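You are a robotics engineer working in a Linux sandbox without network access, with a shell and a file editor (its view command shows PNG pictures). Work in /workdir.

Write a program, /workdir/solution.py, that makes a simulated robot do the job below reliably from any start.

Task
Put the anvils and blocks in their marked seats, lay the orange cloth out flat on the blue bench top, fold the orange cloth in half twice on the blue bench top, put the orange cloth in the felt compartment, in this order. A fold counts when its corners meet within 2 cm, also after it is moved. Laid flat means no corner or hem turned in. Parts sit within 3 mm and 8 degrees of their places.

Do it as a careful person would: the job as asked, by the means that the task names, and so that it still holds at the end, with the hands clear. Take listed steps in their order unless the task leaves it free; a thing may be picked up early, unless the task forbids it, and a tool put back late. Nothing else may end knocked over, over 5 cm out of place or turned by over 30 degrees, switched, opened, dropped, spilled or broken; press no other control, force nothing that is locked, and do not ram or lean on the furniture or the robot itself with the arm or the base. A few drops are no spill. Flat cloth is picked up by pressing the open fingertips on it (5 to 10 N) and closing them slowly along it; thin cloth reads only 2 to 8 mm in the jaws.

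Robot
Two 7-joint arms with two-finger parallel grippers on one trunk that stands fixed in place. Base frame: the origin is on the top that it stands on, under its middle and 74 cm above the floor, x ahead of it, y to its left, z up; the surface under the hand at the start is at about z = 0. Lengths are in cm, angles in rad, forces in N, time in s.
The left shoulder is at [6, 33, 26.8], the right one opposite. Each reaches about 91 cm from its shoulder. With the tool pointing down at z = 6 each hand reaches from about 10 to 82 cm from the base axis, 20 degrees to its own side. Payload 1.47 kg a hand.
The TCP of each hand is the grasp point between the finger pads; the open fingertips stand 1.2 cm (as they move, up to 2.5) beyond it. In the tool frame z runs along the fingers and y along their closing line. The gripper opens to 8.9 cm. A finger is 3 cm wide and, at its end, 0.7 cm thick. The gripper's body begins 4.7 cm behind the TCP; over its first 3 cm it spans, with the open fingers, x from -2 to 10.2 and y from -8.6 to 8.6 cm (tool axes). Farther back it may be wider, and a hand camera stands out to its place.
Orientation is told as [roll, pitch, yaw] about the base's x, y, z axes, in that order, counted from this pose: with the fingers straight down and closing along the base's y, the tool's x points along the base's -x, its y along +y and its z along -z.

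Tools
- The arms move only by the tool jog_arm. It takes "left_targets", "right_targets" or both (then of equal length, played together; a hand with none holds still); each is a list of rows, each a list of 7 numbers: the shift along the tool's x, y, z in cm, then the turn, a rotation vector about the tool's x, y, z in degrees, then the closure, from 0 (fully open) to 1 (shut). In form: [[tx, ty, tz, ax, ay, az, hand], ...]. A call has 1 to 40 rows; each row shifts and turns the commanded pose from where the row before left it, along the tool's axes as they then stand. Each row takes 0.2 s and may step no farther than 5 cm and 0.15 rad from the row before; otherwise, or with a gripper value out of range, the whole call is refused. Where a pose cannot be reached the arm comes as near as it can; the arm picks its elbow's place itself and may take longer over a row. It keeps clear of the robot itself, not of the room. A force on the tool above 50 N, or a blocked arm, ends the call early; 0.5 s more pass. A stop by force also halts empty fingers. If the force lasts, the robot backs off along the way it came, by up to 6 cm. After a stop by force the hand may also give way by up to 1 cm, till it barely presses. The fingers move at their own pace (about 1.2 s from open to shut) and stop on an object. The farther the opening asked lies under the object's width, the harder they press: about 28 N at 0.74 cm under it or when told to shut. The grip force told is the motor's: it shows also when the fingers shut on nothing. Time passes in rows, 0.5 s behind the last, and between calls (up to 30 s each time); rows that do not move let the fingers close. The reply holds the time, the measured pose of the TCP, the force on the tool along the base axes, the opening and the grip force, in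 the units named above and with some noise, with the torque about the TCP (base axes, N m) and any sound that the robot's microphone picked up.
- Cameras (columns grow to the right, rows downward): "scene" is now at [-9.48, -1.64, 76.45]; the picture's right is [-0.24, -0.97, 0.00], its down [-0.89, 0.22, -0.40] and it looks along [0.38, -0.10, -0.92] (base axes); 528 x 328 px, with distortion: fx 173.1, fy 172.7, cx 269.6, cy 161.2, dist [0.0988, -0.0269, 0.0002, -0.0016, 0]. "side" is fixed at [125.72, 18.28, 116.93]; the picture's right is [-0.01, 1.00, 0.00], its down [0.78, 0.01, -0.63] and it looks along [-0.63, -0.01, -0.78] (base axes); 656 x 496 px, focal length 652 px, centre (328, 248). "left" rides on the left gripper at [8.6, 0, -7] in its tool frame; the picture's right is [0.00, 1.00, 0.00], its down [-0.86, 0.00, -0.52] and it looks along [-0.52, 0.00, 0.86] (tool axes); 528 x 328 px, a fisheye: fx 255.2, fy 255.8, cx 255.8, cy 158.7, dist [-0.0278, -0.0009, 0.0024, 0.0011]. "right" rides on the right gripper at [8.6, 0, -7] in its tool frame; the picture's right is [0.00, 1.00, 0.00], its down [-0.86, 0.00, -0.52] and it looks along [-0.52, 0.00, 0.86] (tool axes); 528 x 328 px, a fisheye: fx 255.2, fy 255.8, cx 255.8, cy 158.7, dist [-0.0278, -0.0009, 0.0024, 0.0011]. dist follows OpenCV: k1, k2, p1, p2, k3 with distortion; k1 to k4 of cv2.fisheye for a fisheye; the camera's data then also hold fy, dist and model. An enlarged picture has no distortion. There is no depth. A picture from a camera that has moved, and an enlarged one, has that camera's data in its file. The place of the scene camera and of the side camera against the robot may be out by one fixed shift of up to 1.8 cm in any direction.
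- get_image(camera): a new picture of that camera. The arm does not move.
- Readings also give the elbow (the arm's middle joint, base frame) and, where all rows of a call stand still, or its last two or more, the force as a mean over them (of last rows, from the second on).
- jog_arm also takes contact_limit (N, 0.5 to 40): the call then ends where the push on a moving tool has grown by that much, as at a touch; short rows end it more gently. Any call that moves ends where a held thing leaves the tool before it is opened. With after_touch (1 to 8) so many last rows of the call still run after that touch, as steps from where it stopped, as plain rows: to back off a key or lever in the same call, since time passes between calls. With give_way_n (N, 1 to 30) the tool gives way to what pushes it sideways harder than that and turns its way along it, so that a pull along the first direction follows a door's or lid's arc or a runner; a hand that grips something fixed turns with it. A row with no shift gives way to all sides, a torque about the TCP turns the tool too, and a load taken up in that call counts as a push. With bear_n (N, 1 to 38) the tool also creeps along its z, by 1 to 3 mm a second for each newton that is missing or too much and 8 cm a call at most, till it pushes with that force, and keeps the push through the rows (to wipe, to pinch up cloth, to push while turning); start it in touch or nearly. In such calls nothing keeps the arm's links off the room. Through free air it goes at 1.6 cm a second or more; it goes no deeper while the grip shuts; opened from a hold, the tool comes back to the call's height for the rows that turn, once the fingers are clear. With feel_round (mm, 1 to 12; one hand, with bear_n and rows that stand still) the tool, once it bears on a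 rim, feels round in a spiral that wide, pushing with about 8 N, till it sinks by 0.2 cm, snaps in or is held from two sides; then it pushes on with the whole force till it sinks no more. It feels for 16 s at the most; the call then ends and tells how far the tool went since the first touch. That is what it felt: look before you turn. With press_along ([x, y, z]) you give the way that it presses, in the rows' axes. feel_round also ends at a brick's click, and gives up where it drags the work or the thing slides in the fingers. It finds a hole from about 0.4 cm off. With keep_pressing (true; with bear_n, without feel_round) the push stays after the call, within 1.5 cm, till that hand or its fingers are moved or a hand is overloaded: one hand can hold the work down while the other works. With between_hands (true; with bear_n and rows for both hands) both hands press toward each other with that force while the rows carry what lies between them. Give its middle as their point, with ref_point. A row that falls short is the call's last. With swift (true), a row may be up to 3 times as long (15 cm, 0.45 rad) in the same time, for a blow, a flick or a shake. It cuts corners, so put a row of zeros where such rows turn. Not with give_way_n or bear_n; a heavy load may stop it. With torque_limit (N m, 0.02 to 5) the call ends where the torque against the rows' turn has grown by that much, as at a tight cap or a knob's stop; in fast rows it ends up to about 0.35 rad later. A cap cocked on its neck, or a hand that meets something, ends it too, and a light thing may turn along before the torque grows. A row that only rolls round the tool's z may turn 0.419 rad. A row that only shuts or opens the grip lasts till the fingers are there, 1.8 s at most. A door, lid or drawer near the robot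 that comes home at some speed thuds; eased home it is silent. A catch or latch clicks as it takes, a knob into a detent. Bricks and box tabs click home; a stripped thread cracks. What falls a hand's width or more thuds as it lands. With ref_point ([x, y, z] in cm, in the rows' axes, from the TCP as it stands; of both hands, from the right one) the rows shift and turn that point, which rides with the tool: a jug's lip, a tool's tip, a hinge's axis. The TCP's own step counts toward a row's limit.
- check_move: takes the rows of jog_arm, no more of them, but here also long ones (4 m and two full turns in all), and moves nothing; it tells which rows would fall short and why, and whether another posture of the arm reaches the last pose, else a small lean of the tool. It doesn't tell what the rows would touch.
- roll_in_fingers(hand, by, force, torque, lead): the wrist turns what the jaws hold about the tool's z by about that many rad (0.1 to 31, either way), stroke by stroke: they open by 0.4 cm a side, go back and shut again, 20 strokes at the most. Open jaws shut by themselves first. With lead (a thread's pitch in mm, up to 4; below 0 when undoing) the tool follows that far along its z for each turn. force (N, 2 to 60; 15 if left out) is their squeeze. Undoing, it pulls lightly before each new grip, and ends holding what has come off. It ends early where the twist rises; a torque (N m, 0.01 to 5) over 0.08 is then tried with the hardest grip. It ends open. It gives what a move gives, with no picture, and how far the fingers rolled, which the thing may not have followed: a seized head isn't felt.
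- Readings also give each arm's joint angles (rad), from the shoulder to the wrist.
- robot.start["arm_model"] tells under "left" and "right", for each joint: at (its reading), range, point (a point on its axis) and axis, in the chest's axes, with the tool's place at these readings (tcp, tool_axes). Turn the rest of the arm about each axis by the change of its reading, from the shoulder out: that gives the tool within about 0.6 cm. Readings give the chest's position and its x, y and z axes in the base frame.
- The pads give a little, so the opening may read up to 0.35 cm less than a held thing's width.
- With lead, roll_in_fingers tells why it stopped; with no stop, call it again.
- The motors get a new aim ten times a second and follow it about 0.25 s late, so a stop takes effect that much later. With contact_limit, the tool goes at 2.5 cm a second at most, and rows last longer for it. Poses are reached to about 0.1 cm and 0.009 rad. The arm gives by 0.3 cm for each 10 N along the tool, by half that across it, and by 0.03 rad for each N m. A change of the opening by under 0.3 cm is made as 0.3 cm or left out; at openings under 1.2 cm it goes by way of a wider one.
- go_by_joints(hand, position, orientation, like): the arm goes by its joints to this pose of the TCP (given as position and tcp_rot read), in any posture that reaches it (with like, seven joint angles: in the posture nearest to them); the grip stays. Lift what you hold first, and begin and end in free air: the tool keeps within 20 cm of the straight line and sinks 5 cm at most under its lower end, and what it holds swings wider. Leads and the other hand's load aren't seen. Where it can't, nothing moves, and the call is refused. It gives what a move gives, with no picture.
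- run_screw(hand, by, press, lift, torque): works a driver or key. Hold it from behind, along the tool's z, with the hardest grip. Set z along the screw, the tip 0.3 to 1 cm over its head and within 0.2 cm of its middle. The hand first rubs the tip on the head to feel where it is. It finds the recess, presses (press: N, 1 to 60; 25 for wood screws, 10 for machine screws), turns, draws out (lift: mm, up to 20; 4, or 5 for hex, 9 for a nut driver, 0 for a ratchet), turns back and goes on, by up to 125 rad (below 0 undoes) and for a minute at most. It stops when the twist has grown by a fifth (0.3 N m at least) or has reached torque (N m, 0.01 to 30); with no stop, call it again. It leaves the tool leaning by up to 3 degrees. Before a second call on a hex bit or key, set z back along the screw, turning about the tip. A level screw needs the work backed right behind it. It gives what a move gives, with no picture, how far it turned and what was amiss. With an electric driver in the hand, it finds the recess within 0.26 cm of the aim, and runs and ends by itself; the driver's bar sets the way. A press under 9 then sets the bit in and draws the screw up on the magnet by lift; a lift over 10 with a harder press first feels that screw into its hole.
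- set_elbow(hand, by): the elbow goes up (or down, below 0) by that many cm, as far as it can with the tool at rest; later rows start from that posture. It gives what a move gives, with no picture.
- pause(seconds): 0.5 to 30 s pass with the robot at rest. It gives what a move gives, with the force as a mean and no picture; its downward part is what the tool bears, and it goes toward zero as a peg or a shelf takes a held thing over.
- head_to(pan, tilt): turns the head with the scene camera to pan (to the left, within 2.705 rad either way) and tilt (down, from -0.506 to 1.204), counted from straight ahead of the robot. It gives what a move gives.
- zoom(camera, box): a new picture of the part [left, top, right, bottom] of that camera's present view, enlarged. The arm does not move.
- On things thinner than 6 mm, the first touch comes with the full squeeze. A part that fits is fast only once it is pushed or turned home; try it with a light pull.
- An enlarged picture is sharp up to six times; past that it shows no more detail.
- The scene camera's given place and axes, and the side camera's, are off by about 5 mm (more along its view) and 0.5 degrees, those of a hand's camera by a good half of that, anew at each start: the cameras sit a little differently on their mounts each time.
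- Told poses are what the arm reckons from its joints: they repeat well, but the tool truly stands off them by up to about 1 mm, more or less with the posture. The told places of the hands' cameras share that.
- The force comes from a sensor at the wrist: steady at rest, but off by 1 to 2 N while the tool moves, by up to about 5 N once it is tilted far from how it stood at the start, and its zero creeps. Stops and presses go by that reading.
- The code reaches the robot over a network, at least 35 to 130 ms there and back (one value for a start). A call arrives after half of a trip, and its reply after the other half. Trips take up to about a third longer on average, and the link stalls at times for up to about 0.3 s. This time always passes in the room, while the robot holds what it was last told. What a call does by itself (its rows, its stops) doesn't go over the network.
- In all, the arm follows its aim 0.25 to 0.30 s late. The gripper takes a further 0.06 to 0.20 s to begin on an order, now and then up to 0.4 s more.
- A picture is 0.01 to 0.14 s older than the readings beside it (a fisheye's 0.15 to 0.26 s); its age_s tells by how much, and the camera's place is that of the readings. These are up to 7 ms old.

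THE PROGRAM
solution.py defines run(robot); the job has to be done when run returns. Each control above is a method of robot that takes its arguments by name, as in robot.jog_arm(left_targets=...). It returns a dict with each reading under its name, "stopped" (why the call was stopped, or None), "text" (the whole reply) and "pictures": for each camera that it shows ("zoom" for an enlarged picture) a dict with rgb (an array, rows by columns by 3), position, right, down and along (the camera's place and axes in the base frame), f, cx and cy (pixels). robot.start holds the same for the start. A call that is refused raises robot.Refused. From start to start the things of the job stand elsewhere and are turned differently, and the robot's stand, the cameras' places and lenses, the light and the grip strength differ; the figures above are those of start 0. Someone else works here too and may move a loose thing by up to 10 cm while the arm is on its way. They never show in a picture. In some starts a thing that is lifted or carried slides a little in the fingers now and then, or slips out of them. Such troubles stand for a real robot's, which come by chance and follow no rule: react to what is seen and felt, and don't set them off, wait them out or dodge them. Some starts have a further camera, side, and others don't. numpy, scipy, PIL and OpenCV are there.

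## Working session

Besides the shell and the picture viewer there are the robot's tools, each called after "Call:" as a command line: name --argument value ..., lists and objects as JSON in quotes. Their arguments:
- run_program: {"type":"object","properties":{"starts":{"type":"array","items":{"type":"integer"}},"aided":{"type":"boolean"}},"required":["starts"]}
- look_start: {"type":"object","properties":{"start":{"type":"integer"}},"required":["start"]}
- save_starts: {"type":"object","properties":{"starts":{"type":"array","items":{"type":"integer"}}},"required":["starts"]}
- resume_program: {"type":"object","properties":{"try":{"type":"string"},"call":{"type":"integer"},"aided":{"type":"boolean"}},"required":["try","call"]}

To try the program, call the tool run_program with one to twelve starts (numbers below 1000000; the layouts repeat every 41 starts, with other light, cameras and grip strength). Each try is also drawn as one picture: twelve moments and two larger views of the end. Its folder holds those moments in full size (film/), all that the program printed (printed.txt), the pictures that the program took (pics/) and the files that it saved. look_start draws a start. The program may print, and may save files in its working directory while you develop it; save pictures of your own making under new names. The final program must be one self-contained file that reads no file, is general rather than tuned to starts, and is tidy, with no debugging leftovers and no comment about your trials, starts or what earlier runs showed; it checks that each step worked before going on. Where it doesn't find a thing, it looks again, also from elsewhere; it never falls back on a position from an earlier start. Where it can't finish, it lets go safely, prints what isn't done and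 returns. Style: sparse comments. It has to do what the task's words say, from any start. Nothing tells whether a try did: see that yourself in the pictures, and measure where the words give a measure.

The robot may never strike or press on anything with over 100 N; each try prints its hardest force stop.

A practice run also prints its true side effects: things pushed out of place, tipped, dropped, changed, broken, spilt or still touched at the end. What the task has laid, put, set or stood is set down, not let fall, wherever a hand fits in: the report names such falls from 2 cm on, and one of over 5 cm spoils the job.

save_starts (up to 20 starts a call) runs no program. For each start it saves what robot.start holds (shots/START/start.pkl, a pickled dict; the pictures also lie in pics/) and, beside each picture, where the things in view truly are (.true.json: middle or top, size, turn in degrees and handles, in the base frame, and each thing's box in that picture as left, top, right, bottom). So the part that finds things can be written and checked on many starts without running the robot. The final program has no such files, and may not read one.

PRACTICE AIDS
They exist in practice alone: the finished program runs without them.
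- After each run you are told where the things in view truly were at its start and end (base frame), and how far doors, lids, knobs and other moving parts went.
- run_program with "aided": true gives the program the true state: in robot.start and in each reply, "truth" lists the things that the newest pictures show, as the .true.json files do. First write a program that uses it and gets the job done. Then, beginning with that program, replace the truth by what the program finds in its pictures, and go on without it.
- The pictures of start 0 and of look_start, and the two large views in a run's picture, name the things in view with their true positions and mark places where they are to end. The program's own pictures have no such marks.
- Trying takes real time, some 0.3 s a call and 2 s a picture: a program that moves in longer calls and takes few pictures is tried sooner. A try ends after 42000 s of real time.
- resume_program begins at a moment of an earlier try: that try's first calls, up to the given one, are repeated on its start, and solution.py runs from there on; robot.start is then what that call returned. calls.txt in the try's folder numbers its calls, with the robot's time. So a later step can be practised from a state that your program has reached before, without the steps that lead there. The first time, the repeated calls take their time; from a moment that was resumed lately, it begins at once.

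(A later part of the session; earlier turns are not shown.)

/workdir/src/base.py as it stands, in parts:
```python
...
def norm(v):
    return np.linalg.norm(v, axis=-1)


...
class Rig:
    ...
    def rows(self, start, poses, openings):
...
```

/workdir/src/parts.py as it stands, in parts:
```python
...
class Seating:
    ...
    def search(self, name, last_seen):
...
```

```bash
cd /workdir; for s in 334 341 375; do echo == $s; grep -v " jog:" runs/048_start$s/log.txt | awk '/ACT: f1/{p=1} p{print} /FOLDED|TROUBLE/{if(p&&/TROUBLE/){p=0; print ""}; if(/FOLDED/){q=1}} /ACT: f2/{p=0}' | cut -c1-230 | head -48; done | grep -E "==|ACT|closed|pinched|square|peek|TROUBLE|look|tight" | cut -c1-200 | head -70; cat helds.py; cat crop.py
```

```text
== 334
[362 1080] ACT: f1
[371 1098] closed: 4.10 [(0.21, 7.0), (0.53, 7.2)]
[372 1103] pinched: [0.21, 0.21] [0.0, 0.01]
[376 1118] peek: #33 [0.21, 0.21] ([[49.2, -30.2, 30.5], [19.1, -31.0, 28.9], [17.7, -30.5, 3.7], [48.4, -30.5, 3.8]], 31.6, 0.1)
[382 1144] peek: #34 [0.21, 0.21] ([[48.2, 13.0, 10.5], [18.2, 12.0, 11.1], [16.1, -5.6, 0.1], [47.1, -5.8, 0.1]], 13.7, 0.66)
[382 1147] square: -0.31 -0.49
[386 1162] peek: #37 [0.21, 0.21] ([[47.5, -3.3, 0.8], [17.4, -3.5, 1.0], [16.0, -5.9, 0.1], [46.9, -5.7, 0.1]], 3.6, 0.46)
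[402 1194] look: #40 448.53 [[13.7, 31.7, 13.5, 31.8], [0.1, 0.5, 0.5, 0.4], [1.7, 1.7, 2.1, 1.7]] ([[46.9, -7.5, 0.5], [16.7, -5.9, 0.7], [15.0, -6.1, 0.1], [46.2, -8.0, 0.1]], 2.7, 0.47)
[402 1194] TROUBLE: the cloth's layers do not lie evenly
== 341
[182 555] ACT: f1
[191 571] closed: 4.10 [(0.19, 6.2), (0.19, 7.5)]
[192 575] pinched: [0.19, 0.19] [0.0, 0.01]
[196 591] peek: #14 [0.19, 0.19] ([[18.3, -29.8, 27.0], [17.0, -28.3, 5.2], [48.0, -29.4, 3.4], [49.0, -30.3, 30.0]], 31.6, 0.11)
[197 595] tightened: False 27.72 {'left': (([-0.3, -1. , -0.4]), 0.19), 'right': (([ 0.8,  0.2, -0.1]), 0.19)}
[203 622] peek: #15 [0.19, 0.19] ([[16.7, 12.8, 9.1], [14.7, -3.2, 0.1], [46.1, -5.9, 0.1], [48.1, 13.2, 10.4]], 13.5, 0.61)
[203 625] square: 0.64 -1.35
[207 640] peek: #18 [0.19, 0.19] ([[15.5, -1.2, 0.1], [14.8, -3.7, 0.1], [46.0, -5.8, 0.1], [46.7, -2.7, 0.6]], 3.6, 0.46)
[223 671] ACT: i [15.39 -2.84  0.22]
[242 698] TROUBLE: the cloth's corners do not meet
[300 867] ACT: f1
[310 885] closed: 4.10 [(0.47, 7.3), (0.19, 5.9)]
[311 893] pinched: [0.19, 0.19] [0.0, 0.0]
[315 908] peek: #28 [0.19, 0.19] ([[17.8, -29.2, 28.5], [17.8, -28.1, 3.2], [48.8, -28.1, 3.4], [49.2, -30.3, 29.9]], 31.5, 0.1)
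[321 935] peek: #29 [0.19, 0.19] ([[16.8, 13.3, 10.3], [16.4, -5.5, 0.1], [47.4, -5.7, 0.1], [47.8, 13.0, 10.6]], 13.4, 0.65)
[321 938] square: 0.05 -0.55
[325 955] peek: #32 [0.19, 0.19] ([[16.5, -2.0, 0.6], [16.4, -5.5, 0.1], [47.4, -5.7, 0.1], [47.6, -2.7, 0.7]], 3.5, 0.45)
[342 988] look: #35 440.04 [[14.0, 29.9, 13.7, 31.4], [1.0, 0.3, 0.8, 0.5], [1.8, 1.7, 2.0, 1.7]] ([[16.9, -6.3, 0.1], [17.0, -8.0, 0.1], [47.4, -7.1, 0.1], [47.6, -7.1, 0.1]], 3.1, 0.46)
[342 988] TROUBLE: the cloth's layers do not lie evenly
[372 1078] ACT: f1
[382 1098] closed: 4.10 [(0.47, 7.1), (0.47, 7.3)]
[384 1105] pinched: [0.19, 0.19] [0.0, 0.01]
[387 1117] peek: #40 [0.19, 0.19] ([[17.8, -28.9, 29.1], [18.5, -28.3, 3.3], [49.4, -27.3, 3.7], [49.4, -30.5, 30.3]], 31.6, 0.1)
[393 1138] peek: #41 [0.19, 0.19] ([[16.8, 13.7, 10.9], [17.0, -4.8, 0.1], [47.9, -5.2, 0.1], [48.3, 13.1, 10.5]], 13.3, 0.64)
== 375
[110 305] ACT: f1
[119 329] closed: 4.10 [(0.2, 7.4), (0.28, 6.8)]
[121 337] pinched: [0.2, 0.15] [0.0, 0.0]
[125 354] peek: #8 [0.2, 0.15] ([[51.1, -27.4, 5.7], [47.2, -32.3, 30.3], [18.3, -30.2, 29.6], [20.0, -26.1, 4.5]], 31.0, 0.14)
[126 358] tightened: False 27.59 {'left': (([-2.8, -3. , -0.9]), 0.2), 'right': (([ 2.4,  1.6, -0.4]), 0.15)}
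[132 386] peek: #9 [0.2, 0.15] ([[48.9, -4.3, 0.1], [45.7, 10.9, 10.6], [16.8, 12.5, 11.7], [17.6, -4.2, 0.1]], 13.1, 0.6)
[132 390] square: -0.02 1.19
[136 404] peek: #12 [0.2, 0.15] ([[49.0, -4.3, 0.1], [45.8, -3.6, 0.9], [17.2, -1.8, 1.8], [17.6, -4.2, 0.1]], 3.3, 0.47)
[153 437] ACT: i [47.97 -3.51  0.22]
[168 464] TROUBLE: the cloth's corners do not meet
[250 681] ACT: f1
[260 699] closed: 4.10 [(0.2, 5.8), (0.2, 7.0)]
[261 705] pinched: [0.2, 0.2] [0.01, 0.0]
[265 721] peek: #25 [0.2, 0.2] ([[50.1, -28.2, 4.0], [49.0, -30.1, 29.8], [17.9, -29.5, 28.5], [19.0, -29.5, 2.8]], 31.7, 0.12)
[271 749] peek: #26 [0.2, 0.2] ([[48.3, -4.8, 0.1], [47.9, 13.1, 10.4], [17.1, 13.3, 10.7], [17.3, -5.2, 0.1]], 13.4, 0.63)
[271 753] square: 0.29 0.34
[275 768] peek: #29 [0.2, 0.2] ([[48.3, -4.8, 0.1], [48.0, -1.9, 0.7], [17.2, -1.8, 0.7], [17.3, -5.2, 0.1]], 3.5, 0.44)
[293 805] look: #32 443.05 [[13.8, 30.7, 13.3, 32.0], [0.4, 0.3, 0.3, 0.5], [1.8, 1.7, 1.9, 1.6]] ([[48.5, -5.5, 0.1], [48.1, -5.3, 0.2], [17.5, -6.1, 0.3], [17.5, -7.4, 0.1]], 3.0, 0.46)
[293 805] TROUBLE: the cloth's layers do not lie evenly
[622 1754] ACT: f1
[632 1769] closed: 4.10 [(0.2, 6.3), (0.52, 7.2)]
[633 1777] pinched: [0.2, 0.2] [0.01, 0.01]
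[637 1792] peek: #64 [0.2, 0.2] ([[49.3, -29.8, 29.9], [49.7, -28.3, 3.5], [18.6, -29.0, 2.9], [18.5, -29.1, 28.3]], 31.7, 0.1)
[643 1813] peek: #65 [0.2, 0.2] ([[48.2, 12.9, 10.8], [48.0, -5.8, 0.1], [17.0, -5.5, 0.4], [17.4, 13.6, 10.3]], 13.3, 0.66)
"""helds.py run cols size s:n,n,n ..."""
from dev import *
import cv2
run,cols,size=map(int,sys.argv[1:4]); ims=[]
for a in sys.argv[4:]:
    s,ns=a.split(':')
    for n in ns.split(','):
        f=glob.glob(f'runs/{run:03d}_start{s}/d{int(n):03d}_*.pkl')
        im=cv2.resize(pickle.load(open(f[0],'rb'))['view']['rgb'][...,::-1],(size,size),interpolation=cv2.INTER_AREA) if f else np.zeros((size,size,3),np.uint8)
        cv2.putText(im,f'{s}#{n}',(2,12),0,.45,(0,255,255),1); ims.append(im)
ims+=[np.zeros_like(ims[0])]*(-len(ims)%cols)
cv2.imwrite('pics/m.png',np.vstack([np.hstack(ims[i:i+cols]) for i in range(0,len(ims),cols)]))
"""crop.py run cols size half s:n,n : pictures cropped round the cloth's true middle"""
from dev import *
load_src(globals(),"base","shapes","vision"); exec(DEVSRC)
run,cols,size=map(int,sys.argv[1:4]); half=float(sys.argv[4]); ims=[]
for a in sys.argv[5:]:
    s,ns=a.split(':')
    for n in ns.split(','):
        d=kept(run,int(s),int(n)); v=d['view']; t=[t for t in d['truth'] if t['name']=='orange cloth'][0]
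        T=np.array(t['own_corners']); c=(np.array(t['centre'])+T.mean(0))/2 if half>6 else T.mean(0)
        p=v.project(c); r=half*v.f[0]/norm(c-v.pose.p); k=size/2/r
        im=cv2.warpAffine(v.rgb[...,::-1],np.float32([[k,0,size/2-k*p[0]],[0,k,size/2-k*p[1]]]),(size,size),flags=cv2.INTER_CUBIC)
        for q in v.project(T): cv2.circle(im,tuple(np.int32((q-p)*k+size/2).tolist()),2,(255,255,255),-1)
        cv2.putText(im,f'{s}#{n}',(2,12),0,.45,(0,255,255),1); ims.append(im)
ims+=[np.zeros_like(ims[0])]*(-len(ims)%cols)
cv2.imwrite('pics/m.png',np.vstack([np.hstack(ims[i:i+cols]) for i in range(0,len(ims),cols)]))
```

```bash
cd /workdir; python helds.py 48 4 380 334:34,37,40,33 341:29,32,35,28 375:26,29,32,25
```

```text
(no output)
```

View /workdir/pics/m.png

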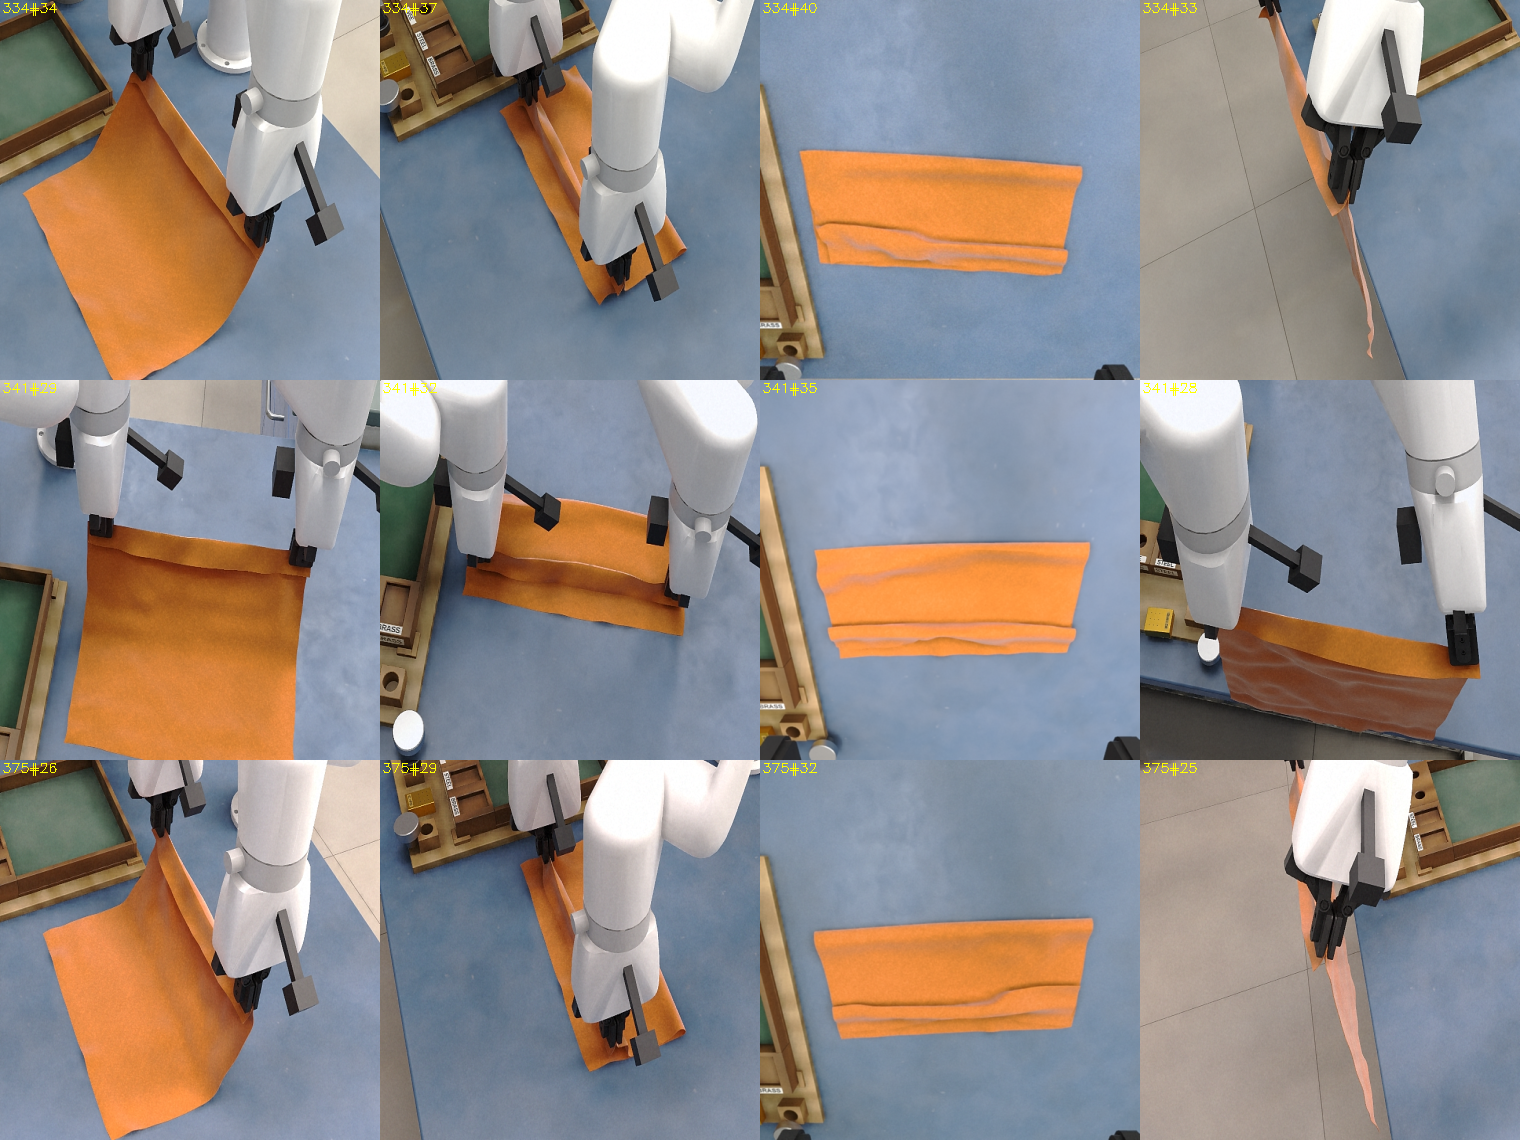

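```bash
cd /workdir; cat > t31.py <<'E'
import sys,re,numpy as np,ast,glob
np.set_printoptions(precision=2,suppress=True,linewidth=250)
for run in sys.argv[1:]:
  for fn in sorted(glob.glob(f'runs/{run}_start*/log.txt')):
    L=[l.split('] ',1)[-1] for l in open(fn).read().split('\n')]
    for i,t in enumerate(L):
        if t.startswith('ACT: f1'):
            j=next((k for k in range(i+1,len(L)) if L[k].startswith(('FOLDED','TROUBLE'))),len(L)); rows=L[i:j]
            d=[k for k,r in enumerate(rows) if r.startswith('down')]
            lk=[r for r in rows if r.startswith('look')]
            if len(d)<2 or not lk: continue
            pk=[k for k,r in enumerate(rows) if r.startswith('peek')][-1]
            k=[x for x in d if x>pk][0]
            nums=lambda r:np.array([float(x) for x in re.findall(r'-?\d+\.\d*',r)])
            n=nums(rows[k]); a=nums(rows[k-1]); 
            cl=[r for r in rows if r.startswith('closed')][-1]
            print(run,re.search(r'start(\d+)',fn)[1].rjust(3),lk[-1].split()[2][:3],'Fz',n[[2,8]]-n[12:14],'T',n[3:5],n[9:11],'z',a[[2,5]] if len(a)>5 else a, 'steps',k-pk, cl[8:], 'flap z',np.sort(np.array(ast.literal_eval(re.search(r'\((\[\[.*?\]\]), ',rows[pk])[1]))[:,2])[2:])
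E
python t31.py 048 046 043
```

```text
048 293 482 Fz [4.1 3.6] T [-0.02 -0.02] [-0.03  0.03] z [2.66 2.61] steps 2 4.10 [(0.51, 5.9), (0.39, 7.0)] flap z [0.6 0.6]
048 293 488 Fz [4.  3.8] T [-0.07  0.  ] [-0.06 -0.06] z [2.66 2.61] steps 2 4.10 [(0.21, 5.8), (0.57, 7.7)] flap z [0.6 0.9]
048 300 492 Fz [3.  4.5] T [-0.04  0.06] [ 0.06 -0.06] z [2.64 2.67] steps 2 4.10 [(0.2, 6.2), (0.2, 6.9)] flap z [0.6 0.8]
048 300 493 Fz [4.4 4.3] T [-0.08  0.08] [-0.   -0.04] z [2.68 2.68] steps 2 4.10 [(0.2, 5.8), (0.2, 6.5)] flap z [0.8 1.4]
048 307 489 Fz [4.1 5.1] T [-0.04 -0.08] [-0.02 -0.01] z [2.68 2.73] steps 2 4.10 [(0.21, 5.5), (0.21, 6.6)] flap z [0.7 0.9]
048 307 481 Fz [5.7 4.5] T [-0.03 -0.13] [-0.07  0.01] z [2.66 2.73] steps 2 4.10 [(0.21, 6.0), (0.21, 6.1)] flap z [0.5 0.7]
048 334 448 Fz [5.3 4.8] T [-0.03  0.  ] [ 0.01 -0.04] z [2.74 2.74] steps 2 4.10 [(0.21, 7.0), (0.53, 7.2)] flap z [0.8 1. ]
048 341 440 Fz [5.6 5.6] T [-0.02 -0.04] [ 0.02 -0.01] z [2.77 2.72] steps 2 4.10 [(0.47, 7.3), (0.19, 5.9)] flap z [0.6 0.7]
048 341 456 Fz [4.1 4.6] T [ 0.03 -0.02] [0.04 0.06] z [2.7  2.71] steps 2 4.10 [(0.47, 7.1), (0.47, 7.3)] flap z [0.6 1.1]
048 341 498 Fz [4.4 4.2] T [-0.01  0.09] [0.06 0.11] z [2.71 2.65] steps 2 4.10 [(0.47, 6.7), (0.19, 6.5)] flap z [0.8 0.8]
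048 348 496 Fz [3.6 6. ] T [-0.02  0.02] [ 0.02 -0.01] z [2.7  2.74] steps 2 4.10 [(0.21, 6.4), (0.51, 9.0)] flap z [0.5 0.6]
048 350 482 Fz [5.4 3.4] T [ 0.   -0.09] [-0.02  0.04] z [2.67 2.63] steps 2 4.10 [(0.21, 7.0), (0.48, 7.8)] flap z [1.  1.4]
048 375 443 Fz [3.4 5.3] T [0.03 0.  ] [-0.02 -0.08] z [2.64 2.72] steps 2 4.10 [(0.2, 5.8), (0.2, 7.0)] flap z [0.7 0.7]
048 375 496 Fz [2.8 4.7] T [0.03 0.14] [ 0.05 -0.12] z [2.59 2.72] steps 2 4.10 [(0.2, 6.3), (0.52, 7.2)] flap z [0.4 1. ]
048 382 487 Fz [3.2 4.9] T [0.05 0.04] [-0.02 -0.01] z [2.7  2.61] steps 2 4.10 [(0.52, 6.4), (0.2, 7.5)] flap z [0.6 0.9]
048 389 470 Fz [3.5 4.1] T [0.01 0.11] [-0.01 -0.1 ] z [2.61 2.67] steps 2 4.10 [(0.2, 6.7), (0.2, 7.1)] flap z [0.6 0.8]
048 389 491 Fz [3.8 3.8] T [0.04 0.1 ] [ 0.04 -0.13] z [2.62 2.66] steps 2 4.10 [(0.2, 5.2), (0.2, 7.7)] flap z [0.5 0.6]
048 432 493 Fz [2.9 4.6] T [0.05 0.06] [ 0.08 -0.01] z [2.67 2.68] steps 2 4.10 [(0.18, 5.8), (0.18, 7.3)] flap z [0.5 0.7]
048 432 496 Fz [5.1 5.9] T [-0.09 -0.06] [ 0.05 -0.08] z [2.72 2.66] steps 2 4.10 [(0.18, 6.6), (0.18, 7.5)] flap z [0.5 0.5]
046 170 491 Fz [4.8 4.3] T [-0.04 -0.06] [ 0.01 -0.  ] z [2.69 2.67] steps 2 4.10 [(0.21, 7.4), (0.21, 7.4)] flap z [0.6 0.6]
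046 170 469 Fz [3.5 5. ] T [0.06 0.1 ] [0.07 0.02] z [2.67 2.68] steps 2 4.10 [(0.21, 6.2), (0.21, 7.6)] flap z [0.3 1.4]
046 177 492 Fz [5.2 4.8] T [-0.11  0.03] [-0.04 -0.02] z [2.73 2.64] steps 2 4.10 [(0.21, 6.1), (0.21, 7.2)] flap z [0.5 1. ]
046 177 504 Fz [6.  2.8] T [-0.12  0.11] [-0.02  0.01] z [2.69 2.65] steps 2 4.10 [(0.21, 6.7), (0.21, 7.7)] flap z [0.4 0.7]
046 184 493 Fz [5.8 4.1] T [-0.02 -0.01] [-0.04  0.  ] z [2.79 2.61] steps 2 4.10 [(0.58, 6.3), (0.19, 6.7)] flap z [0.4 0.7]
046 184 488 Fz [5.6 3.8] T [-0.26 -0.13] [-0.11  0.  ] z [2.77 2.62] steps 2 4.10 [(0.64, 6.7), (0.19, 7.3)] flap z [1.2 1.3]
046 211 483 Fz [ 2.3 10.4] T [-0.05 -0.03] [-0.03 -0.13] z [2.56 3.09] steps 2 4.10 [(0.4, 5.9), (0.71, 8.2)] flap z [0.1 0.8]
046 218 485 Fz [3.7 4. ] T [ 0.01 -0.04] [-0.  -0.1] z [2.69 2.68] steps 2 4.10 [(0.21, 6.5), (0.21, 7.3)] flap z [1.1 1.6]
046 218 498 Fz [4.6 4.6] T [-0.03  0.  ] [-0.02  0.05] z [2.68 2.68] steps 2 4.10 [(0.21, 7.0), (0.21, 7.9)] flap z [0.8 0.9]
046 225 483 Fz [4.1 3.7] T [-0.01  0.05] [ 0.04 -0.02] z [2.61 2.64] steps 2 4.10 [(0.21, 6.6), (0.21, 7.0)] flap z [0.4 0.7]
046 225 498 Fz [3.6 3. ] T [0.04 0.06] [-0.09  0.16] z [2.61 2.66] steps 2 4.10 [(0.21, 5.6), (0.21, 7.6)] flap z [0.8 1.1]
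046 227 462 Fz [4.  4.9] T [-0.01 -0.02] [-0.02 -0.01] z [2.66 2.72] steps 2 4.10 [(0.25, 6.2), (0.15, 6.5)] flap z [0.2 0.6]
046 227 495 Fz [3.5 3. ] T [ 0.01 -0.01] [ 0.02 -0.02] z [2.67 2.6 ] steps 2 4.10 [(0.4, 7.3), (0.25, 6.6)] flap z [0.4 0.9]
046 252 494 Fz [3.7 3.2] T [-0.07  0.03] [0.04 0.04] z [2.6  2.67] steps 2 4.10 [(0.2, 6.8), (0.2, 7.1)] flap z [0.5 0.8]
046 252 497 Fz [3.2 4.5] T [-0.04  0.03] [-0.01  0.04] z [2.6  2.66] steps 2 4.10 [(0.29, 5.9), (0.2, 6.8)] flap z [0.5 0.9]
046 259 492 Fz [5.6 2.3] T [ 0.08 -0.02] [-0.04  0.04] z [2.62 2.59] steps 2 4.10 [(0.2, 6.3), (0.48, 7.9)] flap z [1.2 1.5]
046 266 489 Fz [3.4 3. ] T [-0.06 -0.01] [-0.06  0.02] z [2.63 2.62] steps 2 4.10 [(0.2, 6.6), (0.2, 6.6)] flap z [0.5 1. ]
046 266 494 Fz [3.2 3.9] T [-0.11 -0.01] [-0.11  0.02] z [2.63 2.64] steps 2 4.10 [(0.2, 6.6), (0.59, 7.3)] flap z [0.6 0.6]
046 268 494 Fz [4.6 3.4] T [-0.06 -0.05] [ 0.01 -0.03] z [2.65 2.65] steps 2 4.10 [(0.2, 6.4), (0.2, 7.4)] flap z [0.6 0.7]
046 309 494 Fz [4.9 4.8] T [-0.02 -0.02] [ 0.01 -0.11] z [2.65 2.77] steps 2 4.10 [(0.2, 6.2), (0.53, 8.2)] flap z [0.5 0.9]
043 102 478 Fz [4.7 3.8] T [0.01 0.04] [-0.04  0.  ] z [2.62 2.7 ] steps 2 4.10 [(0.19, 6.6), (0.43, 8.4)] flap z [0.4 0.7]
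043 102 491 Fz [4.7 4.9] T [ 0.01 -0.02] [-0.01 -0.08] z [2.63 2.69] steps 2 4.10 [(0.19, 6.1), (0.49, 9.3)] flap z [0.9 1.1]
043 102 496 Fz [3.6 4. ] T [ 0.01 -0.04] [ 0.08 -0.08] z [2.65 2.67] steps 2 4.10 [(0.19, 5.0), (0.19, 7.2)] flap z [0.5 0.7]
043 104 498 Fz [4.1 3.3] T [ 0.03 -0.08] [-0.01  0.04] z [2.63 2.65] steps 2 4.10 [(0.24, 5.8), (0.2, 7.2)] flap z [0.7 0.8]
043 108 496 Fz [3.9 2.8] T [-0.11  0.03] [0.04 0.08] z [2.68 2.62] steps 2 4.10 [(0.22, 5.7), (0.22, 6.1)] flap z [0.4 0.8]
043 111 491 Fz [4.4 3.5] T [-0.04 -0.06] [-0.02 -0.04] z [2.64 2.65] steps 2 4.10 [(0.2, 7.8), (0.2, 7.7)] flap z [0.8 0.9]
043 111 487 Fz [3.6 4.9] T [-0.05  0.01] [-0.05 -0.05] z [2.64 2.62] steps 2 4.10 [(0.2, 6.3), (0.2, 5.8)] flap z [0.7 1. ]
043 129 459 Fz [3.6 3.2] T [-0.01 -0.04] [ 0.07 -0.04] z [2.6  2.67] steps 2 4.10 [(0.45, 7.1), (0.36, 7.7)] flap z [0.2 0.6]
043 129 498 Fz [2.6 3.3] T [-0.1   0.03] [ 0.12 -0.11] z [2.6  2.67] steps 2 4.10 [(0.2, 6.0), (0.2, 7.3)] flap z [0.2 0.8]
043 136 433 Fz [3.3 5.6] T [-0.05 -0.02] [-0.06  0.11] z [2.65 2.75] steps 2 4.10 [(0.2, 6.0), (0.2, 8.0)] flap z [0.6 0.6]
043 136 475 Fz [5.3 4.1] T [-0.02 -0.05] [-0.03  0.04] z [2.64 2.66] steps 2 4.10 [(0.52, 6.5), (0.2, 7.2)] flap z [0.7 0.8]
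043 143 494 Fz [4.  3.2] T [-0.18  0.05] [-0.01  0.04] z [2.63 2.66] steps 2 4.10 [(0.29, 6.6), (0.21, 6.0)] flap z [0.5 1. ]
043 143 478 Fz [3.2 4. ] T [-0.06  0.12] [ 0.04 -0.01] z [2.61 2.64] steps 2 4.10 [(0.21, 6.7), (0.21, 7.3)] flap z [0.6 0.7]
043 143 483 Fz [3.  4.1] T [-0.12  0.17] [0.08 0.01] z [2.61 2.66] steps 2 4.10 [(0.31, 7.1), (0.36, 6.9)] flap z [0.7 1.6]
043 145 439 Fz [3.6 5. ] T [-0.05  0.04] [-0.01 -0.01] z [2.65 2.73] steps 2 4.10 [(0.53, 6.0), (0.19, 7.8)] flap z [0.5 0.8]
043 145 448 Fz [3.6 4.2] T [-0.07  0.12] [ 0.07 -0.08] z [2.56 2.71] steps 2 4.10 [(0.19, 6.8), (0.49, 7.6)] flap z [0.6 1. ]
043 145 496 Fz [5.7 4.7] T [-0.07  0.03] [-0.01 -0.06] z [2.7  2.61] steps 2 4.10 [(0.19, 5.7), (0.19, 8.8)] flap z [0.6 1.5]
043 145 475 Fz [3.5 4. ] T [-0.02  0.16] [-0.06 -0.01] z [2.63 2.66] steps 2 4.10 [(0.49, 7.0), (0.46, 7.0)] flap z [0.6 1.9]
043  44 479 Fz [4.6 5. ] T [-0.11  0.02] [-0.03 -0.04] z [2.68 2.71] steps 2 4.10 [(0.36, 6.6), (0.32, 7.2)] flap z [0.6 0.9]
043  44 484 Fz [4.7 5.6] T [-0.1  -0.03] [-0.01 -0.05] z [2.67 2.7 ] steps 2 4.10 [(0.21, 6.0), (0.48, 8.4)] flap z [0.6 0.9]
043  44 498 Fz [3.7 4.9] T [-0.11  0.01] [-0.03 -0.05] z [2.65 2.71] steps 2 4.10 [(0.4, 6.2), (0.44, 8.3)] flap z [0.7 0.9]
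043  48 482 Fz [4.1 4. ] T [-0.04  0.07] [0.05 0.11] z [2.65 2.69] steps 2 4.10 [(0.2, 6.7), (0.2, 7.4)] flap z [0.6 1. ]
043  48 476 Fz [3.7 4.6] T [0.01 0.09] [0.1  0.14] z [2.63 2.69] steps 2 4.10 [(0.2, 6.2), (0.2, 8.3)] flap z [0.6 0.6]
043  95 482 Fz [3.7 3.5] T [-0.02 -0.02] [-0.07 -0.01] z [2.68 2.63] steps 2 4.10 [(0.2, 6.4), (0.2, 6.2)] flap z [0.7 0.7]
043  95 497 Fz [5.3 5.3] T [-0.07  0.07] [-0.08 -0.1 ] z [2.66 2.72] steps 2 4.10 [(0.2, 6.9), (0.68, 6.3)] flap z [0.7 0.7]
```

```bash
cd /workdir; cat > t32.py <<'E'
"""t32.py runs : stow, true corners (bottom..top) relative to their mean in the packet frame, per stage"""
import sys,glob,re,ast
import numpy as np
np.set_printoptions(precision=1,suppress=True,linewidth=250,floatmode='fixed')
for run in sys.argv[1].split(','):
  for f in sorted(glob.glob(f'runs/{int(run):03d}_start*/log.txt'),key=lambda f:int(re.search(r'start(\d+)',f)[1])):
    L=[l.split('] ',1)[1].strip() for l in open(f)]
    s=re.search(r'start(\d+)',f)[1]
    for i,l in enumerate(L):
        if l=='ACT: st':
            k=max(j for j in range(i) if L[j].startswith('look')); order=None
            print(s)
            for t in [L[k]]+L[i+1:]:
                if t.startswith(('TROUBLE','STOWED')): print('   ',t[:50]); break
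                if t.startswith(('ACT','clasped')): print('   ',t[:40])
                m=re.search(r'\((\[\[[^(]*\]\]), ',t)
                if m:
                    c=np.array(ast.literal_eval(m[1]))
                    if order is None: order=np.argsort(c[:,2])
                    c=c[order]; e=np.linalg.norm(c[:,None]-c,axis=-1).max()
                    print('   ',t.split(':')[0].ljust(6),re.search(r'#(\d+)',t)[0].ljust(5),'%.2f'%e,c[0],*(c[1:]-c[0]))
E
python t32.py 48
```

```text
293
    look   #40   1.86 [30.5  9.7  0.1] [-1.6 -0.5  0.1] [-0.9 -0.1  0.1] [-1.3 -1.3  0.3]
    look   #41   2.93 [ 24.2 -23.5   0.1] [ 0.6 -1.7  0.0] [ 0.1 -1.0  0.1] [ 1.8 -2.3  0.2]
    hand   #42   3.08 [ 24.9 -28.1  -1.0] [ 0.4 -1.7  0.0] [ 0.0 -1.2  0.3] [ 1.6 -2.6  0.4]
    clasped: 0.27 [-1.2  3.4  3.1]
    hand   #43   3.60 [ 25.2 -28.1  -1.0] [ 0.0 -2.0  2.1] [-0.3 -1.3  1.9] [ 1.3 -2.7  2.0]
    peek   #44   29.94 [ 25.1 -22.5   0.5] [-0.9  8.8 28.6] [-1.5  9.0 28.3] [ 0.5  8.6 28.3]
    peek   #45   25.07 [4.1 3.0 1.9] [-10.8   6.4  21.7] [-11.3   5.9  21.4] [-10.1   7.3  21.4]
    peek   #46   5.63 [ 8.2 -0.4  1.9] [-2.3 -2.9  3.8] [-2.8 -3.4  3.5] [-1.6 -2.0  3.4]
    peek   #47   5.12 [ 8.1 -0.4  1.9] [-0.5 -4.3  0.0] [-1.1 -5.0  0.0] [-0.1 -2.9  0.3]
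    ACT: i [ 7.35 -4.55  2.24]
    front  #48   5.02 [ 8.1 -0.4  1.9] [-0.5 -4.3  0.0] [-1.1 -4.9  0.0] [ 0.1 -2.9  0.3]
    ACT: i [ 6.72 -3.92  2.24]
    front  #49   5.12 [ 8.1 -0.4  1.9] [-0.5 -4.3  0.0] [-1.1 -5.0  0.0] [ 0.1 -2.9  0.2]
    TROUBLE: the cloth's corners do not meet
293
    look   #100  1.22 [27.5  8.6  0.1] [-0.4 -0.1  0.0] [-0.7 -0.3  0.5] [ 0.2 -0.9  0.7]
    look   #101  1.17 [ 24.2 -24.2   0.1] [ 0.2 -0.5  0.0] [ 0.5 -0.7  0.5] [1.0 0.0 0.6]
    hand   #102  1.71 [ 24.9 -29.7  -0.9] [ 0.0  0.6 -0.6] [ 0.5 -0.7  0.2] [ 1.0 -0.1  0.6]
    clasped: 0.39 [-0.7  1.8  1.8]
    hand   #103  1.15 [ 25.2 -30.0   0.8] [ 1.0  0.4 -0.2] [ 0.4 -0.5  0.2] [0.9 0.0 0.1]
    peek   #104  1.21 [ 24.0 -13.9  29.1] [ 0.6  0.3 -0.9] [ 0.6 -0.2  0.2] [ 0.7  0.3 -0.4]
    peek   #105  1.22 [-6.9  9.2 23.5] [ 0.2  0.8 -0.9] [0.5 0.5 0.2] [ 0.2  0.7 -0.4]
    peek   #106  1.18 [ 5.9 -3.5  5.6] [ 0.3  0.7 -0.9] [0.4 0.5 0.2] [ 0.2  0.7 -0.4]
    peek   #107  1.39 [ 7.2 -5.2  1.9] [0.3 0.6 0.0] [0.5 0.5 0.7] [-0.1  1.2  0.7]
    ACT: i [ 7.35 -4.55  2.24]
    front  #108  1.35 [ 7.2 -5.2  1.9] [0.3 0.6 0.0] [0.5 0.5 0.5] [-0.1  1.2  0.6]
    look   #109  1.35 [ 7.2 -5.2  1.9] [0.3 0.6 0.0] [0.5 0.5 0.5] [-0.1  1.2  0.6]
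    STOWED: [9.02 8.88 1.8 ] ('ERR', 1.35)
300
    look   #39   1.08 [28.1  8.7  0.1] [0.0 0.0 0.0] [-0.2 -0.6  0.1] [ 0.4 -0.8  0.6]
    look   #40   0.88 [ 24.3 -25.0   0.1] [0.0 0.0 0.0] [ 0.7 -0.2  0.1] [0.8 0.2 0.3]
    hand   #41   2.32 [ 25.0 -30.3  -0.9] [ 0.0  1.0 -0.8] [ 0.7 -0.1 -0.2] [ 1.2 -0.4  0.6]
    clasped: 0.27 [-0.8  0.2  2.3]
    hand   #42   1.49 [ 26.2 -29.9   0.7] [ 0.0  0.6 -0.1] [ 0.1 -0.6  0.2] [ 0.4 -0.8  0.2]
    peek   #43   1.40 [ 24.8 -13.9  28.2] [-0.4  0.3 -0.4] [ 0.3 -0.2  0.4] [ 0.7 -0.2  0.3]
    peek   #44   1.17 [-6.5  9.9 22.7] [-0.4 -0.2 -0.4] [0.3 0.1 0.3] [0.4 0.3 0.3]
    peek   #45   1.17 [ 6.0 -2.9  4.9] [-0.3 -0.2 -0.4] [0.3 0.2 0.4] [0.5 0.3 0.3]
    peek   #46   1.81 [ 7.3 -4.8  2.0] [-0.1  0.0 -0.1] [0.3 0.4 0.0] [0.8 1.4 0.6]
    ACT: i [ 7.35 -4.55  2.24]
    front  #47   1.82 [ 7.3 -4.8  2.0] [-0.1  0.0 -0.1] [0.3 0.4 0.0] [0.9 1.4 0.5]
    look   #48   1.82 [ 7.3 -4.8  2.0] [-0.1  0.0 -0.1] [0.3 0.4 0.0] [0.9 1.4 0.5]
    STOWED: [9.01 9.45 1.8 ] ('ERR', 1.92)
300
    look   #105  1.58 [28.5  9.1  0.1] [-0.2 -1.5  0.0] [-0.1 -0.1  0.2] [ 0.5 -1.2  0.9]
    look   #106  1.42 [ 24.3 -24.8   0.1] [ 1.4 -0.2  0.0] [ 0.1 -0.2  0.2] [1.1 0.4 0.8]
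    hand   #107  2.12 [ 25.0 -29.3  -1.6] [ 1.5 -1.2  0.5] [ 0.1 -1.2  0.8] [ 1.2 -0.9  1.5]
    clasped: 0.31 [-0.9 -0.9  2.4]
    hand   #108  1.66 [ 26.2 -29.3   0.6] [ 0.3 -1.6  0.3] [-0.9 -1.2  0.4] [ 0.2 -1.0  0.3]
    peek   #109  1.66 [ 24.2 -13.4  27.7] [ 1.1 -0.7  1.0] [-0.1 -0.7  1.5] [ 0.6 -0.4  0.7]
    peek   #110  1.57 [-7.1  9.6 22.4] [1.1 0.5 0.9] [ 0.6 -0.4  1.4] [0.6 0.3 0.6]
    peek   #111  1.57 [ 5.6 -3.3  4.6] [1.1 0.5 0.8] [ 0.6 -0.4  1.4] [0.4 0.3 0.5]
    peek   #112  1.94 [ 7.7 -5.6  1.9] [0.3 1.3 0.2] [ 0.2 -0.3  0.3] [-0.2  1.5  0.9]
    ACT: i [ 7.35 -4.55  2.24]
    front  #113  1.89 [ 7.7 -5.6  1.9] [0.3 1.2 0.1] [ 0.3 -0.4  0.2] [0.0 1.4 0.7]
    look   #114  1.89 [ 7.7 -5.6  1.9] [0.3 1.2 0.1] [ 0.3 -0.4  0.2] [0.0 1.4 0.7]
    STOWED: [8.24 9.96 1.8 ] ('ERR', 1.87)
307
    look   #33   1.84 [28.5  9.4  0.1] [-0.3  0.2  0.3] [-0.6 -1.6  0.5] [ 0.3 -1.4  0.7]
    look   #34   1.66 [ 24.1 -23.9   0.1] [-0.2 -0.3  0.1] [ 1.4 -0.3  0.2] [1.3 0.2 0.6]
    hand   #35   2.34 [ 24.6 -28.8  -1.6] [ 0.1 -1.4  0.6] [ 1.5 -1.3  0.4] [ 1.6 -1.6  0.6]
    clasped: 0.35 [-0.3  0.1  0.3]
    hand   #36   2.54 [ 25.9 -29.0   0.5] [ 0.4 -0.9  0.1] [ 1.1 -1.5  0.1] [ 1.4 -2.1  0.3]
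    peek   #37   2.29 [ 24.1 -13.3  27.9] [ 0.7 -0.4  0.5] [ 1.6 -0.4  0.3] [ 2.1 -0.7  0.6]
    peek   #38   2.01 [-6.9  9.8 22.2] [0.6 0.4 0.5] [1.0 1.0 0.3] [1.5 1.2 0.6]
    peek   #39   2.07 [ 5.6 -3.0  4.3] [0.7 0.5 0.5] [1.1 1.0 0.3] [1.5 1.3 0.6]
    peek   #40   2.35 [ 6.4 -4.8  1.9] [0.7 0.1 0.1] [1.0 1.7 0.2] [1.5 1.8 0.2]
    ACT: i [ 7.35 -4.55  2.24]
    front  #41   2.37 [ 6.5 -4.9  1.9] [0.6 0.2 0.1] [0.9 1.8 0.1] [1.4 1.9 0.2]
    ACT: i [ 6.72 -3.92  2.24]
    front  #42   2.36 [ 6.5 -4.9  1.9] [0.6 0.1 0.1] [0.9 1.8 0.2] [1.5 1.8 0.3]
    TROUBLE: the cloth's corners do not meet
350
    look   #84   1.85 [38.8  7.8  0.2] [1.3 1.3 0.2] [0.1 1.1 0.4] [0.4 0.0 1.0]
    look   #85   2.03 [ 35.7 -24.8   0.3] [-1.5  0.8  0.2] [-1.2 -0.2  0.3] [ 0.1 -0.3  0.8]
    hand   #86   2.07 [ 36.5 -29.4  -0.7] [-1.4  0.6  0.2] [-1.3 -0.4  0.0] [ 0.1 -0.8  0.5]
    clasped: 0.27 [-0.9 -0.4  2. ]
    hand   #87   3.11 [ 36.8 -29.8   0.8] [-0.5  2.2 -0.5] [-0.3  0.1  0.0] [-0.1 -0.8  0.2]
    peek   #88   26.79 [ 34.8 -13.5  28.1] [  0.8  -8.8 -24.9] [-0.3  0.0  0.1] [ 0.4 -0.3  0.5]
    peek   #89   22.99 [-6.5 10.1 22.6] [  9.9  -6.2 -19.4] [-0.2 -0.3  0.1] [0.2 0.0 0.5]
    peek   #90   4.62 [ 6.1 -2.5  4.7] [ 1.8  3.5 -1.9] [-0.1 -0.2  0.1] [0.4 0.1 0.6]
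    peek   #91   5.91 [ 6.9 -3.5  2.0] [0.8 4.7 0.9] [ 0.3 -1.1 -0.1] [0.7 0.1 0.8]
    ACT: i [ 7.35 -4.55  2.24]
    front  #92   5.92 [ 6.9 -3.5  2.0] [0.9 4.7 0.9] [ 0.3 -1.1 -0.1] [0.7 0.1 0.2]
    ACT: i [ 6.72 -3.92  2.24]
    front  #93   5.92 [ 6.9 -3.5  2.0] [0.9 4.7 0.9] [ 0.3 -1.1 -0.1] [0.8 0.2 0.2]
    TROUBLE: the cloth's corners do not meet
375
    look   #91   1.97 [28.0  9.3  0.1] [0.2 0.4 0.0] [ 0.4 -1.5  0.5] [-0.2 -0.4  0.6]
    look   #92   2.13 [ 25.1 -25.0   0.1] [-0.4  0.1  0.0] [1.6 0.5 0.6] [ 0.5 -0.2  0.6]
    hand   #93   2.60 [ 26.0 -29.5  -1.6] [-0.4  0.1  0.1] [ 2.0 -0.6  0.8] [ 0.5 -0.9  0.6]
    clasped: 0.32 [-0.2  0.6  2.3]
    hand   #94   2.16 [ 26.2 -30.5   1.1] [-0.2  0.4 -0.1] [ 1.9 -0.1 -0.2] [ 0.3 -0.2  0.1]
    peek   #95   2.16 [ 24.3 -14.1  29.4] [-0.3  0.1 -0.2] [ 1.7  0.2 -1.0] [ 0.5  0.1 -0.2]
    peek   #96   1.92 [-6.3  9.4 23.8] [-0.2 -0.2 -0.2] [ 0.5  1.4 -1.0] [ 0.0  0.3 -0.3]
    peek   #97   2.00 [ 6.3 -3.3  5.9] [-0.2 -0.1 -0.1] [ 0.6  1.5 -1.0] [ 0.0  0.3 -0.2]
    peek   #98   2.67 [ 8.1 -5.2  1.9] [-0.1 -0.2  0.0] [0.0 2.4 0.6] [-0.3  0.7  0.6]
    ACT: i [ 7.35 -4.55  2.24]
    front  #99   2.67 [ 8.1 -5.2  1.9] [-0.1 -0.2  0.0] [0.0 2.4 0.6] [-0.3  0.7  0.5]
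    ACT: i [ 6.72 -3.92  2.24]
    front  #100  2.75 [ 8.1 -5.2  1.9] [ 0.0 -0.3  0.0] [0.0 2.4 0.5] [-0.2  0.8  0.5]
    TROUBLE: the cloth's corners do not meet
382
    look   #79   1.64 [29.6  9.2  0.1] [-0.4 -0.5  0.0] [-1.0 -1.3  0.1] [ 0.0 -0.6  0.9]
    look   #80   1.66 [ 24.2 -23.9   0.1] [ 0.5 -0.4  0.0] [ 1.4 -0.9  0.0] [0.5 0.0 0.8]
    hand   #81   1.76 [ 25.2 -29.4  -0.5] [ 0.7 -0.2 -0.6] [ 1.5 -0.9 -0.2] [ 0.8 -1.0  0.5]
    clasped: 0.32 [0.  0.4 2.8]
    hand   #82   1.80 [ 25.2 -29.4   1.0] [ 1.5  0.3 -0.3] [ 1.3 -1.0  0.1] [ 0.7 -1.2  0.3]
    peek   #83   1.68 [ 23.7 -13.6  28.9] [ 1.0  0.1 -1.1] [ 1.5 -0.4 -0.1] [ 1.0 -0.4  0.5]
    peek   #84   1.68 [-7.1  9.1 23.3] [ 0.3  0.9 -1.1] [ 0.8  1.0 -0.1] [0.6 0.5 0.5]
    peek   #85   1.61 [ 5.7 -3.5  5.4] [ 0.2  0.8 -1.0] [ 0.8  0.9 -0.1] [0.7 0.5 0.5]
    peek   #86   1.88 [ 7.6 -5.5  1.9] [0.3 0.9 0.0] [0.7 1.7 0.1] [0.6 1.1 1.4]
    ACT: i [ 7.35 -4.55  2.24]
    front  #87   1.88 [ 7.6 -5.5  1.9] [0.3 0.9 0.0] [0.8 1.7 0.1] [1.0 1.0 0.8]
    look   #88   1.88 [ 7.6 -5.5  1.9] [0.3 0.9 0.0] [0.8 1.7 0.1] [1.0 1.0 0.8]
    STOWED: [8.88 9.21 1.8 ] ('ERR', 1.84)
389
    look   #54   1.36 [27.5  8.5  0.1] [-0.3  0.1  0.1] [-0.6 -1.0  0.7] [ 0.1 -1.0  0.7]
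    look   #55   1.33 [ 24.7 -24.6   0.1] [-0.1 -0.3  0.1] [ 1.0 -0.6  0.6] [1.1 0.0 0.6]
    hand   #56   2.06 [ 25.7 -28.5  -1.7] [-0.4 -1.5  0.5] [ 0.7 -1.8  0.7] [ 1.0 -1.5  1.0]
    clasped: 0.28 [0.3 0.2 3.1]
    hand   #57   2.00 [ 26.5 -28.8   0.6] [ 0.4 -1.0  0.2] [ 0.4 -1.9  0.5] [ 0.5 -1.6  0.4]
    peek   #58   1.88 [ 23.9 -13.0  27.6] [ 0.8 -0.5  0.7] [ 1.2 -0.8  1.2] [ 1.2 -0.7  0.9]
    peek   #59   1.70 [-7.4  9.4 22.1] [0.8 0.4 0.7] [1.2 0.5 1.1] [1.1 0.7 0.9]
    peek   #60   1.63 [ 5.3 -3.2  4.3] [0.8 0.5 0.6] [1.1 0.5 1.1] [1.0 0.7 0.8]
    peek   #61   1.64 [ 7.0 -4.7  1.9] [0.3 0.1 0.8] [0.8 0.8 1.1] [0.5 1.2 1.0]
    ACT: i [ 7.35 -4.55  2.24]
    front  #62   1.53 [ 7.1 -4.8  1.9] [0.3 0.2 0.5] [0.8 0.8 0.7] [0.5 1.2 0.8]
    look   #63   1.53 [ 7.1 -4.8  1.9] [0.3 0.2 0.5] [0.8 0.8 0.7] [0.5 1.2 0.8]
    STOWED: [9.47 8.81 1.8 ] ('ERR', 1.53)
```

```bash
cd /workdir; python crop.py 48 5 310 11 300:44,45,46,47,48 375:96,97,98,99,100 307:38,39,40,41,42 382:84,85,86,87,88; grep -n "FELT\b\|FELT_HALF\|CASE_TOP" src/shapes.py | head
```

```text
126:CASE_TOP = 4.2
127:FELT = np.array([0.0, 2.8, 1.8])
128:FELT_HALF = np.array([10.2, 10.0])
131:LABELS = np.array([[seat[0], -13.06, CASE_TOP] for seat in SEATS.values()])
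135:              Solid([*FELT_HALF, 0.3], FELT - UP * 0.3), *[Solid([0.4, 10.4, 1.5], [x, 3.2, 2.7]) for x in (-10.6, 10.6)],
137:             [*[frame_edge(label, 1.81, 0.47) for label in LABELS], frame_edge(UP * CASE_TOP, 10.96, 13.56, 1.0),
138:              frame_edge([0, 2.85, CASE_TOP], 10.32, 10.08, 0.7), frame_edge([0, -3.4, 1.2], 12.96, 17.97, 1.5)])
140:                               frame_edge([0, -10.4, CASE_TOP], 10.96, 3.16, 0.6),
141:                               *[frame_edge(at_height(seat, CASE_TOP), 1.78, 2.39) if SHAPES[name] is BLOCK else
142:                                 ring_edge(at_height(seat, CASE_TOP), 1.075, 1, False) for name, seat in SEATS.items()]])
```

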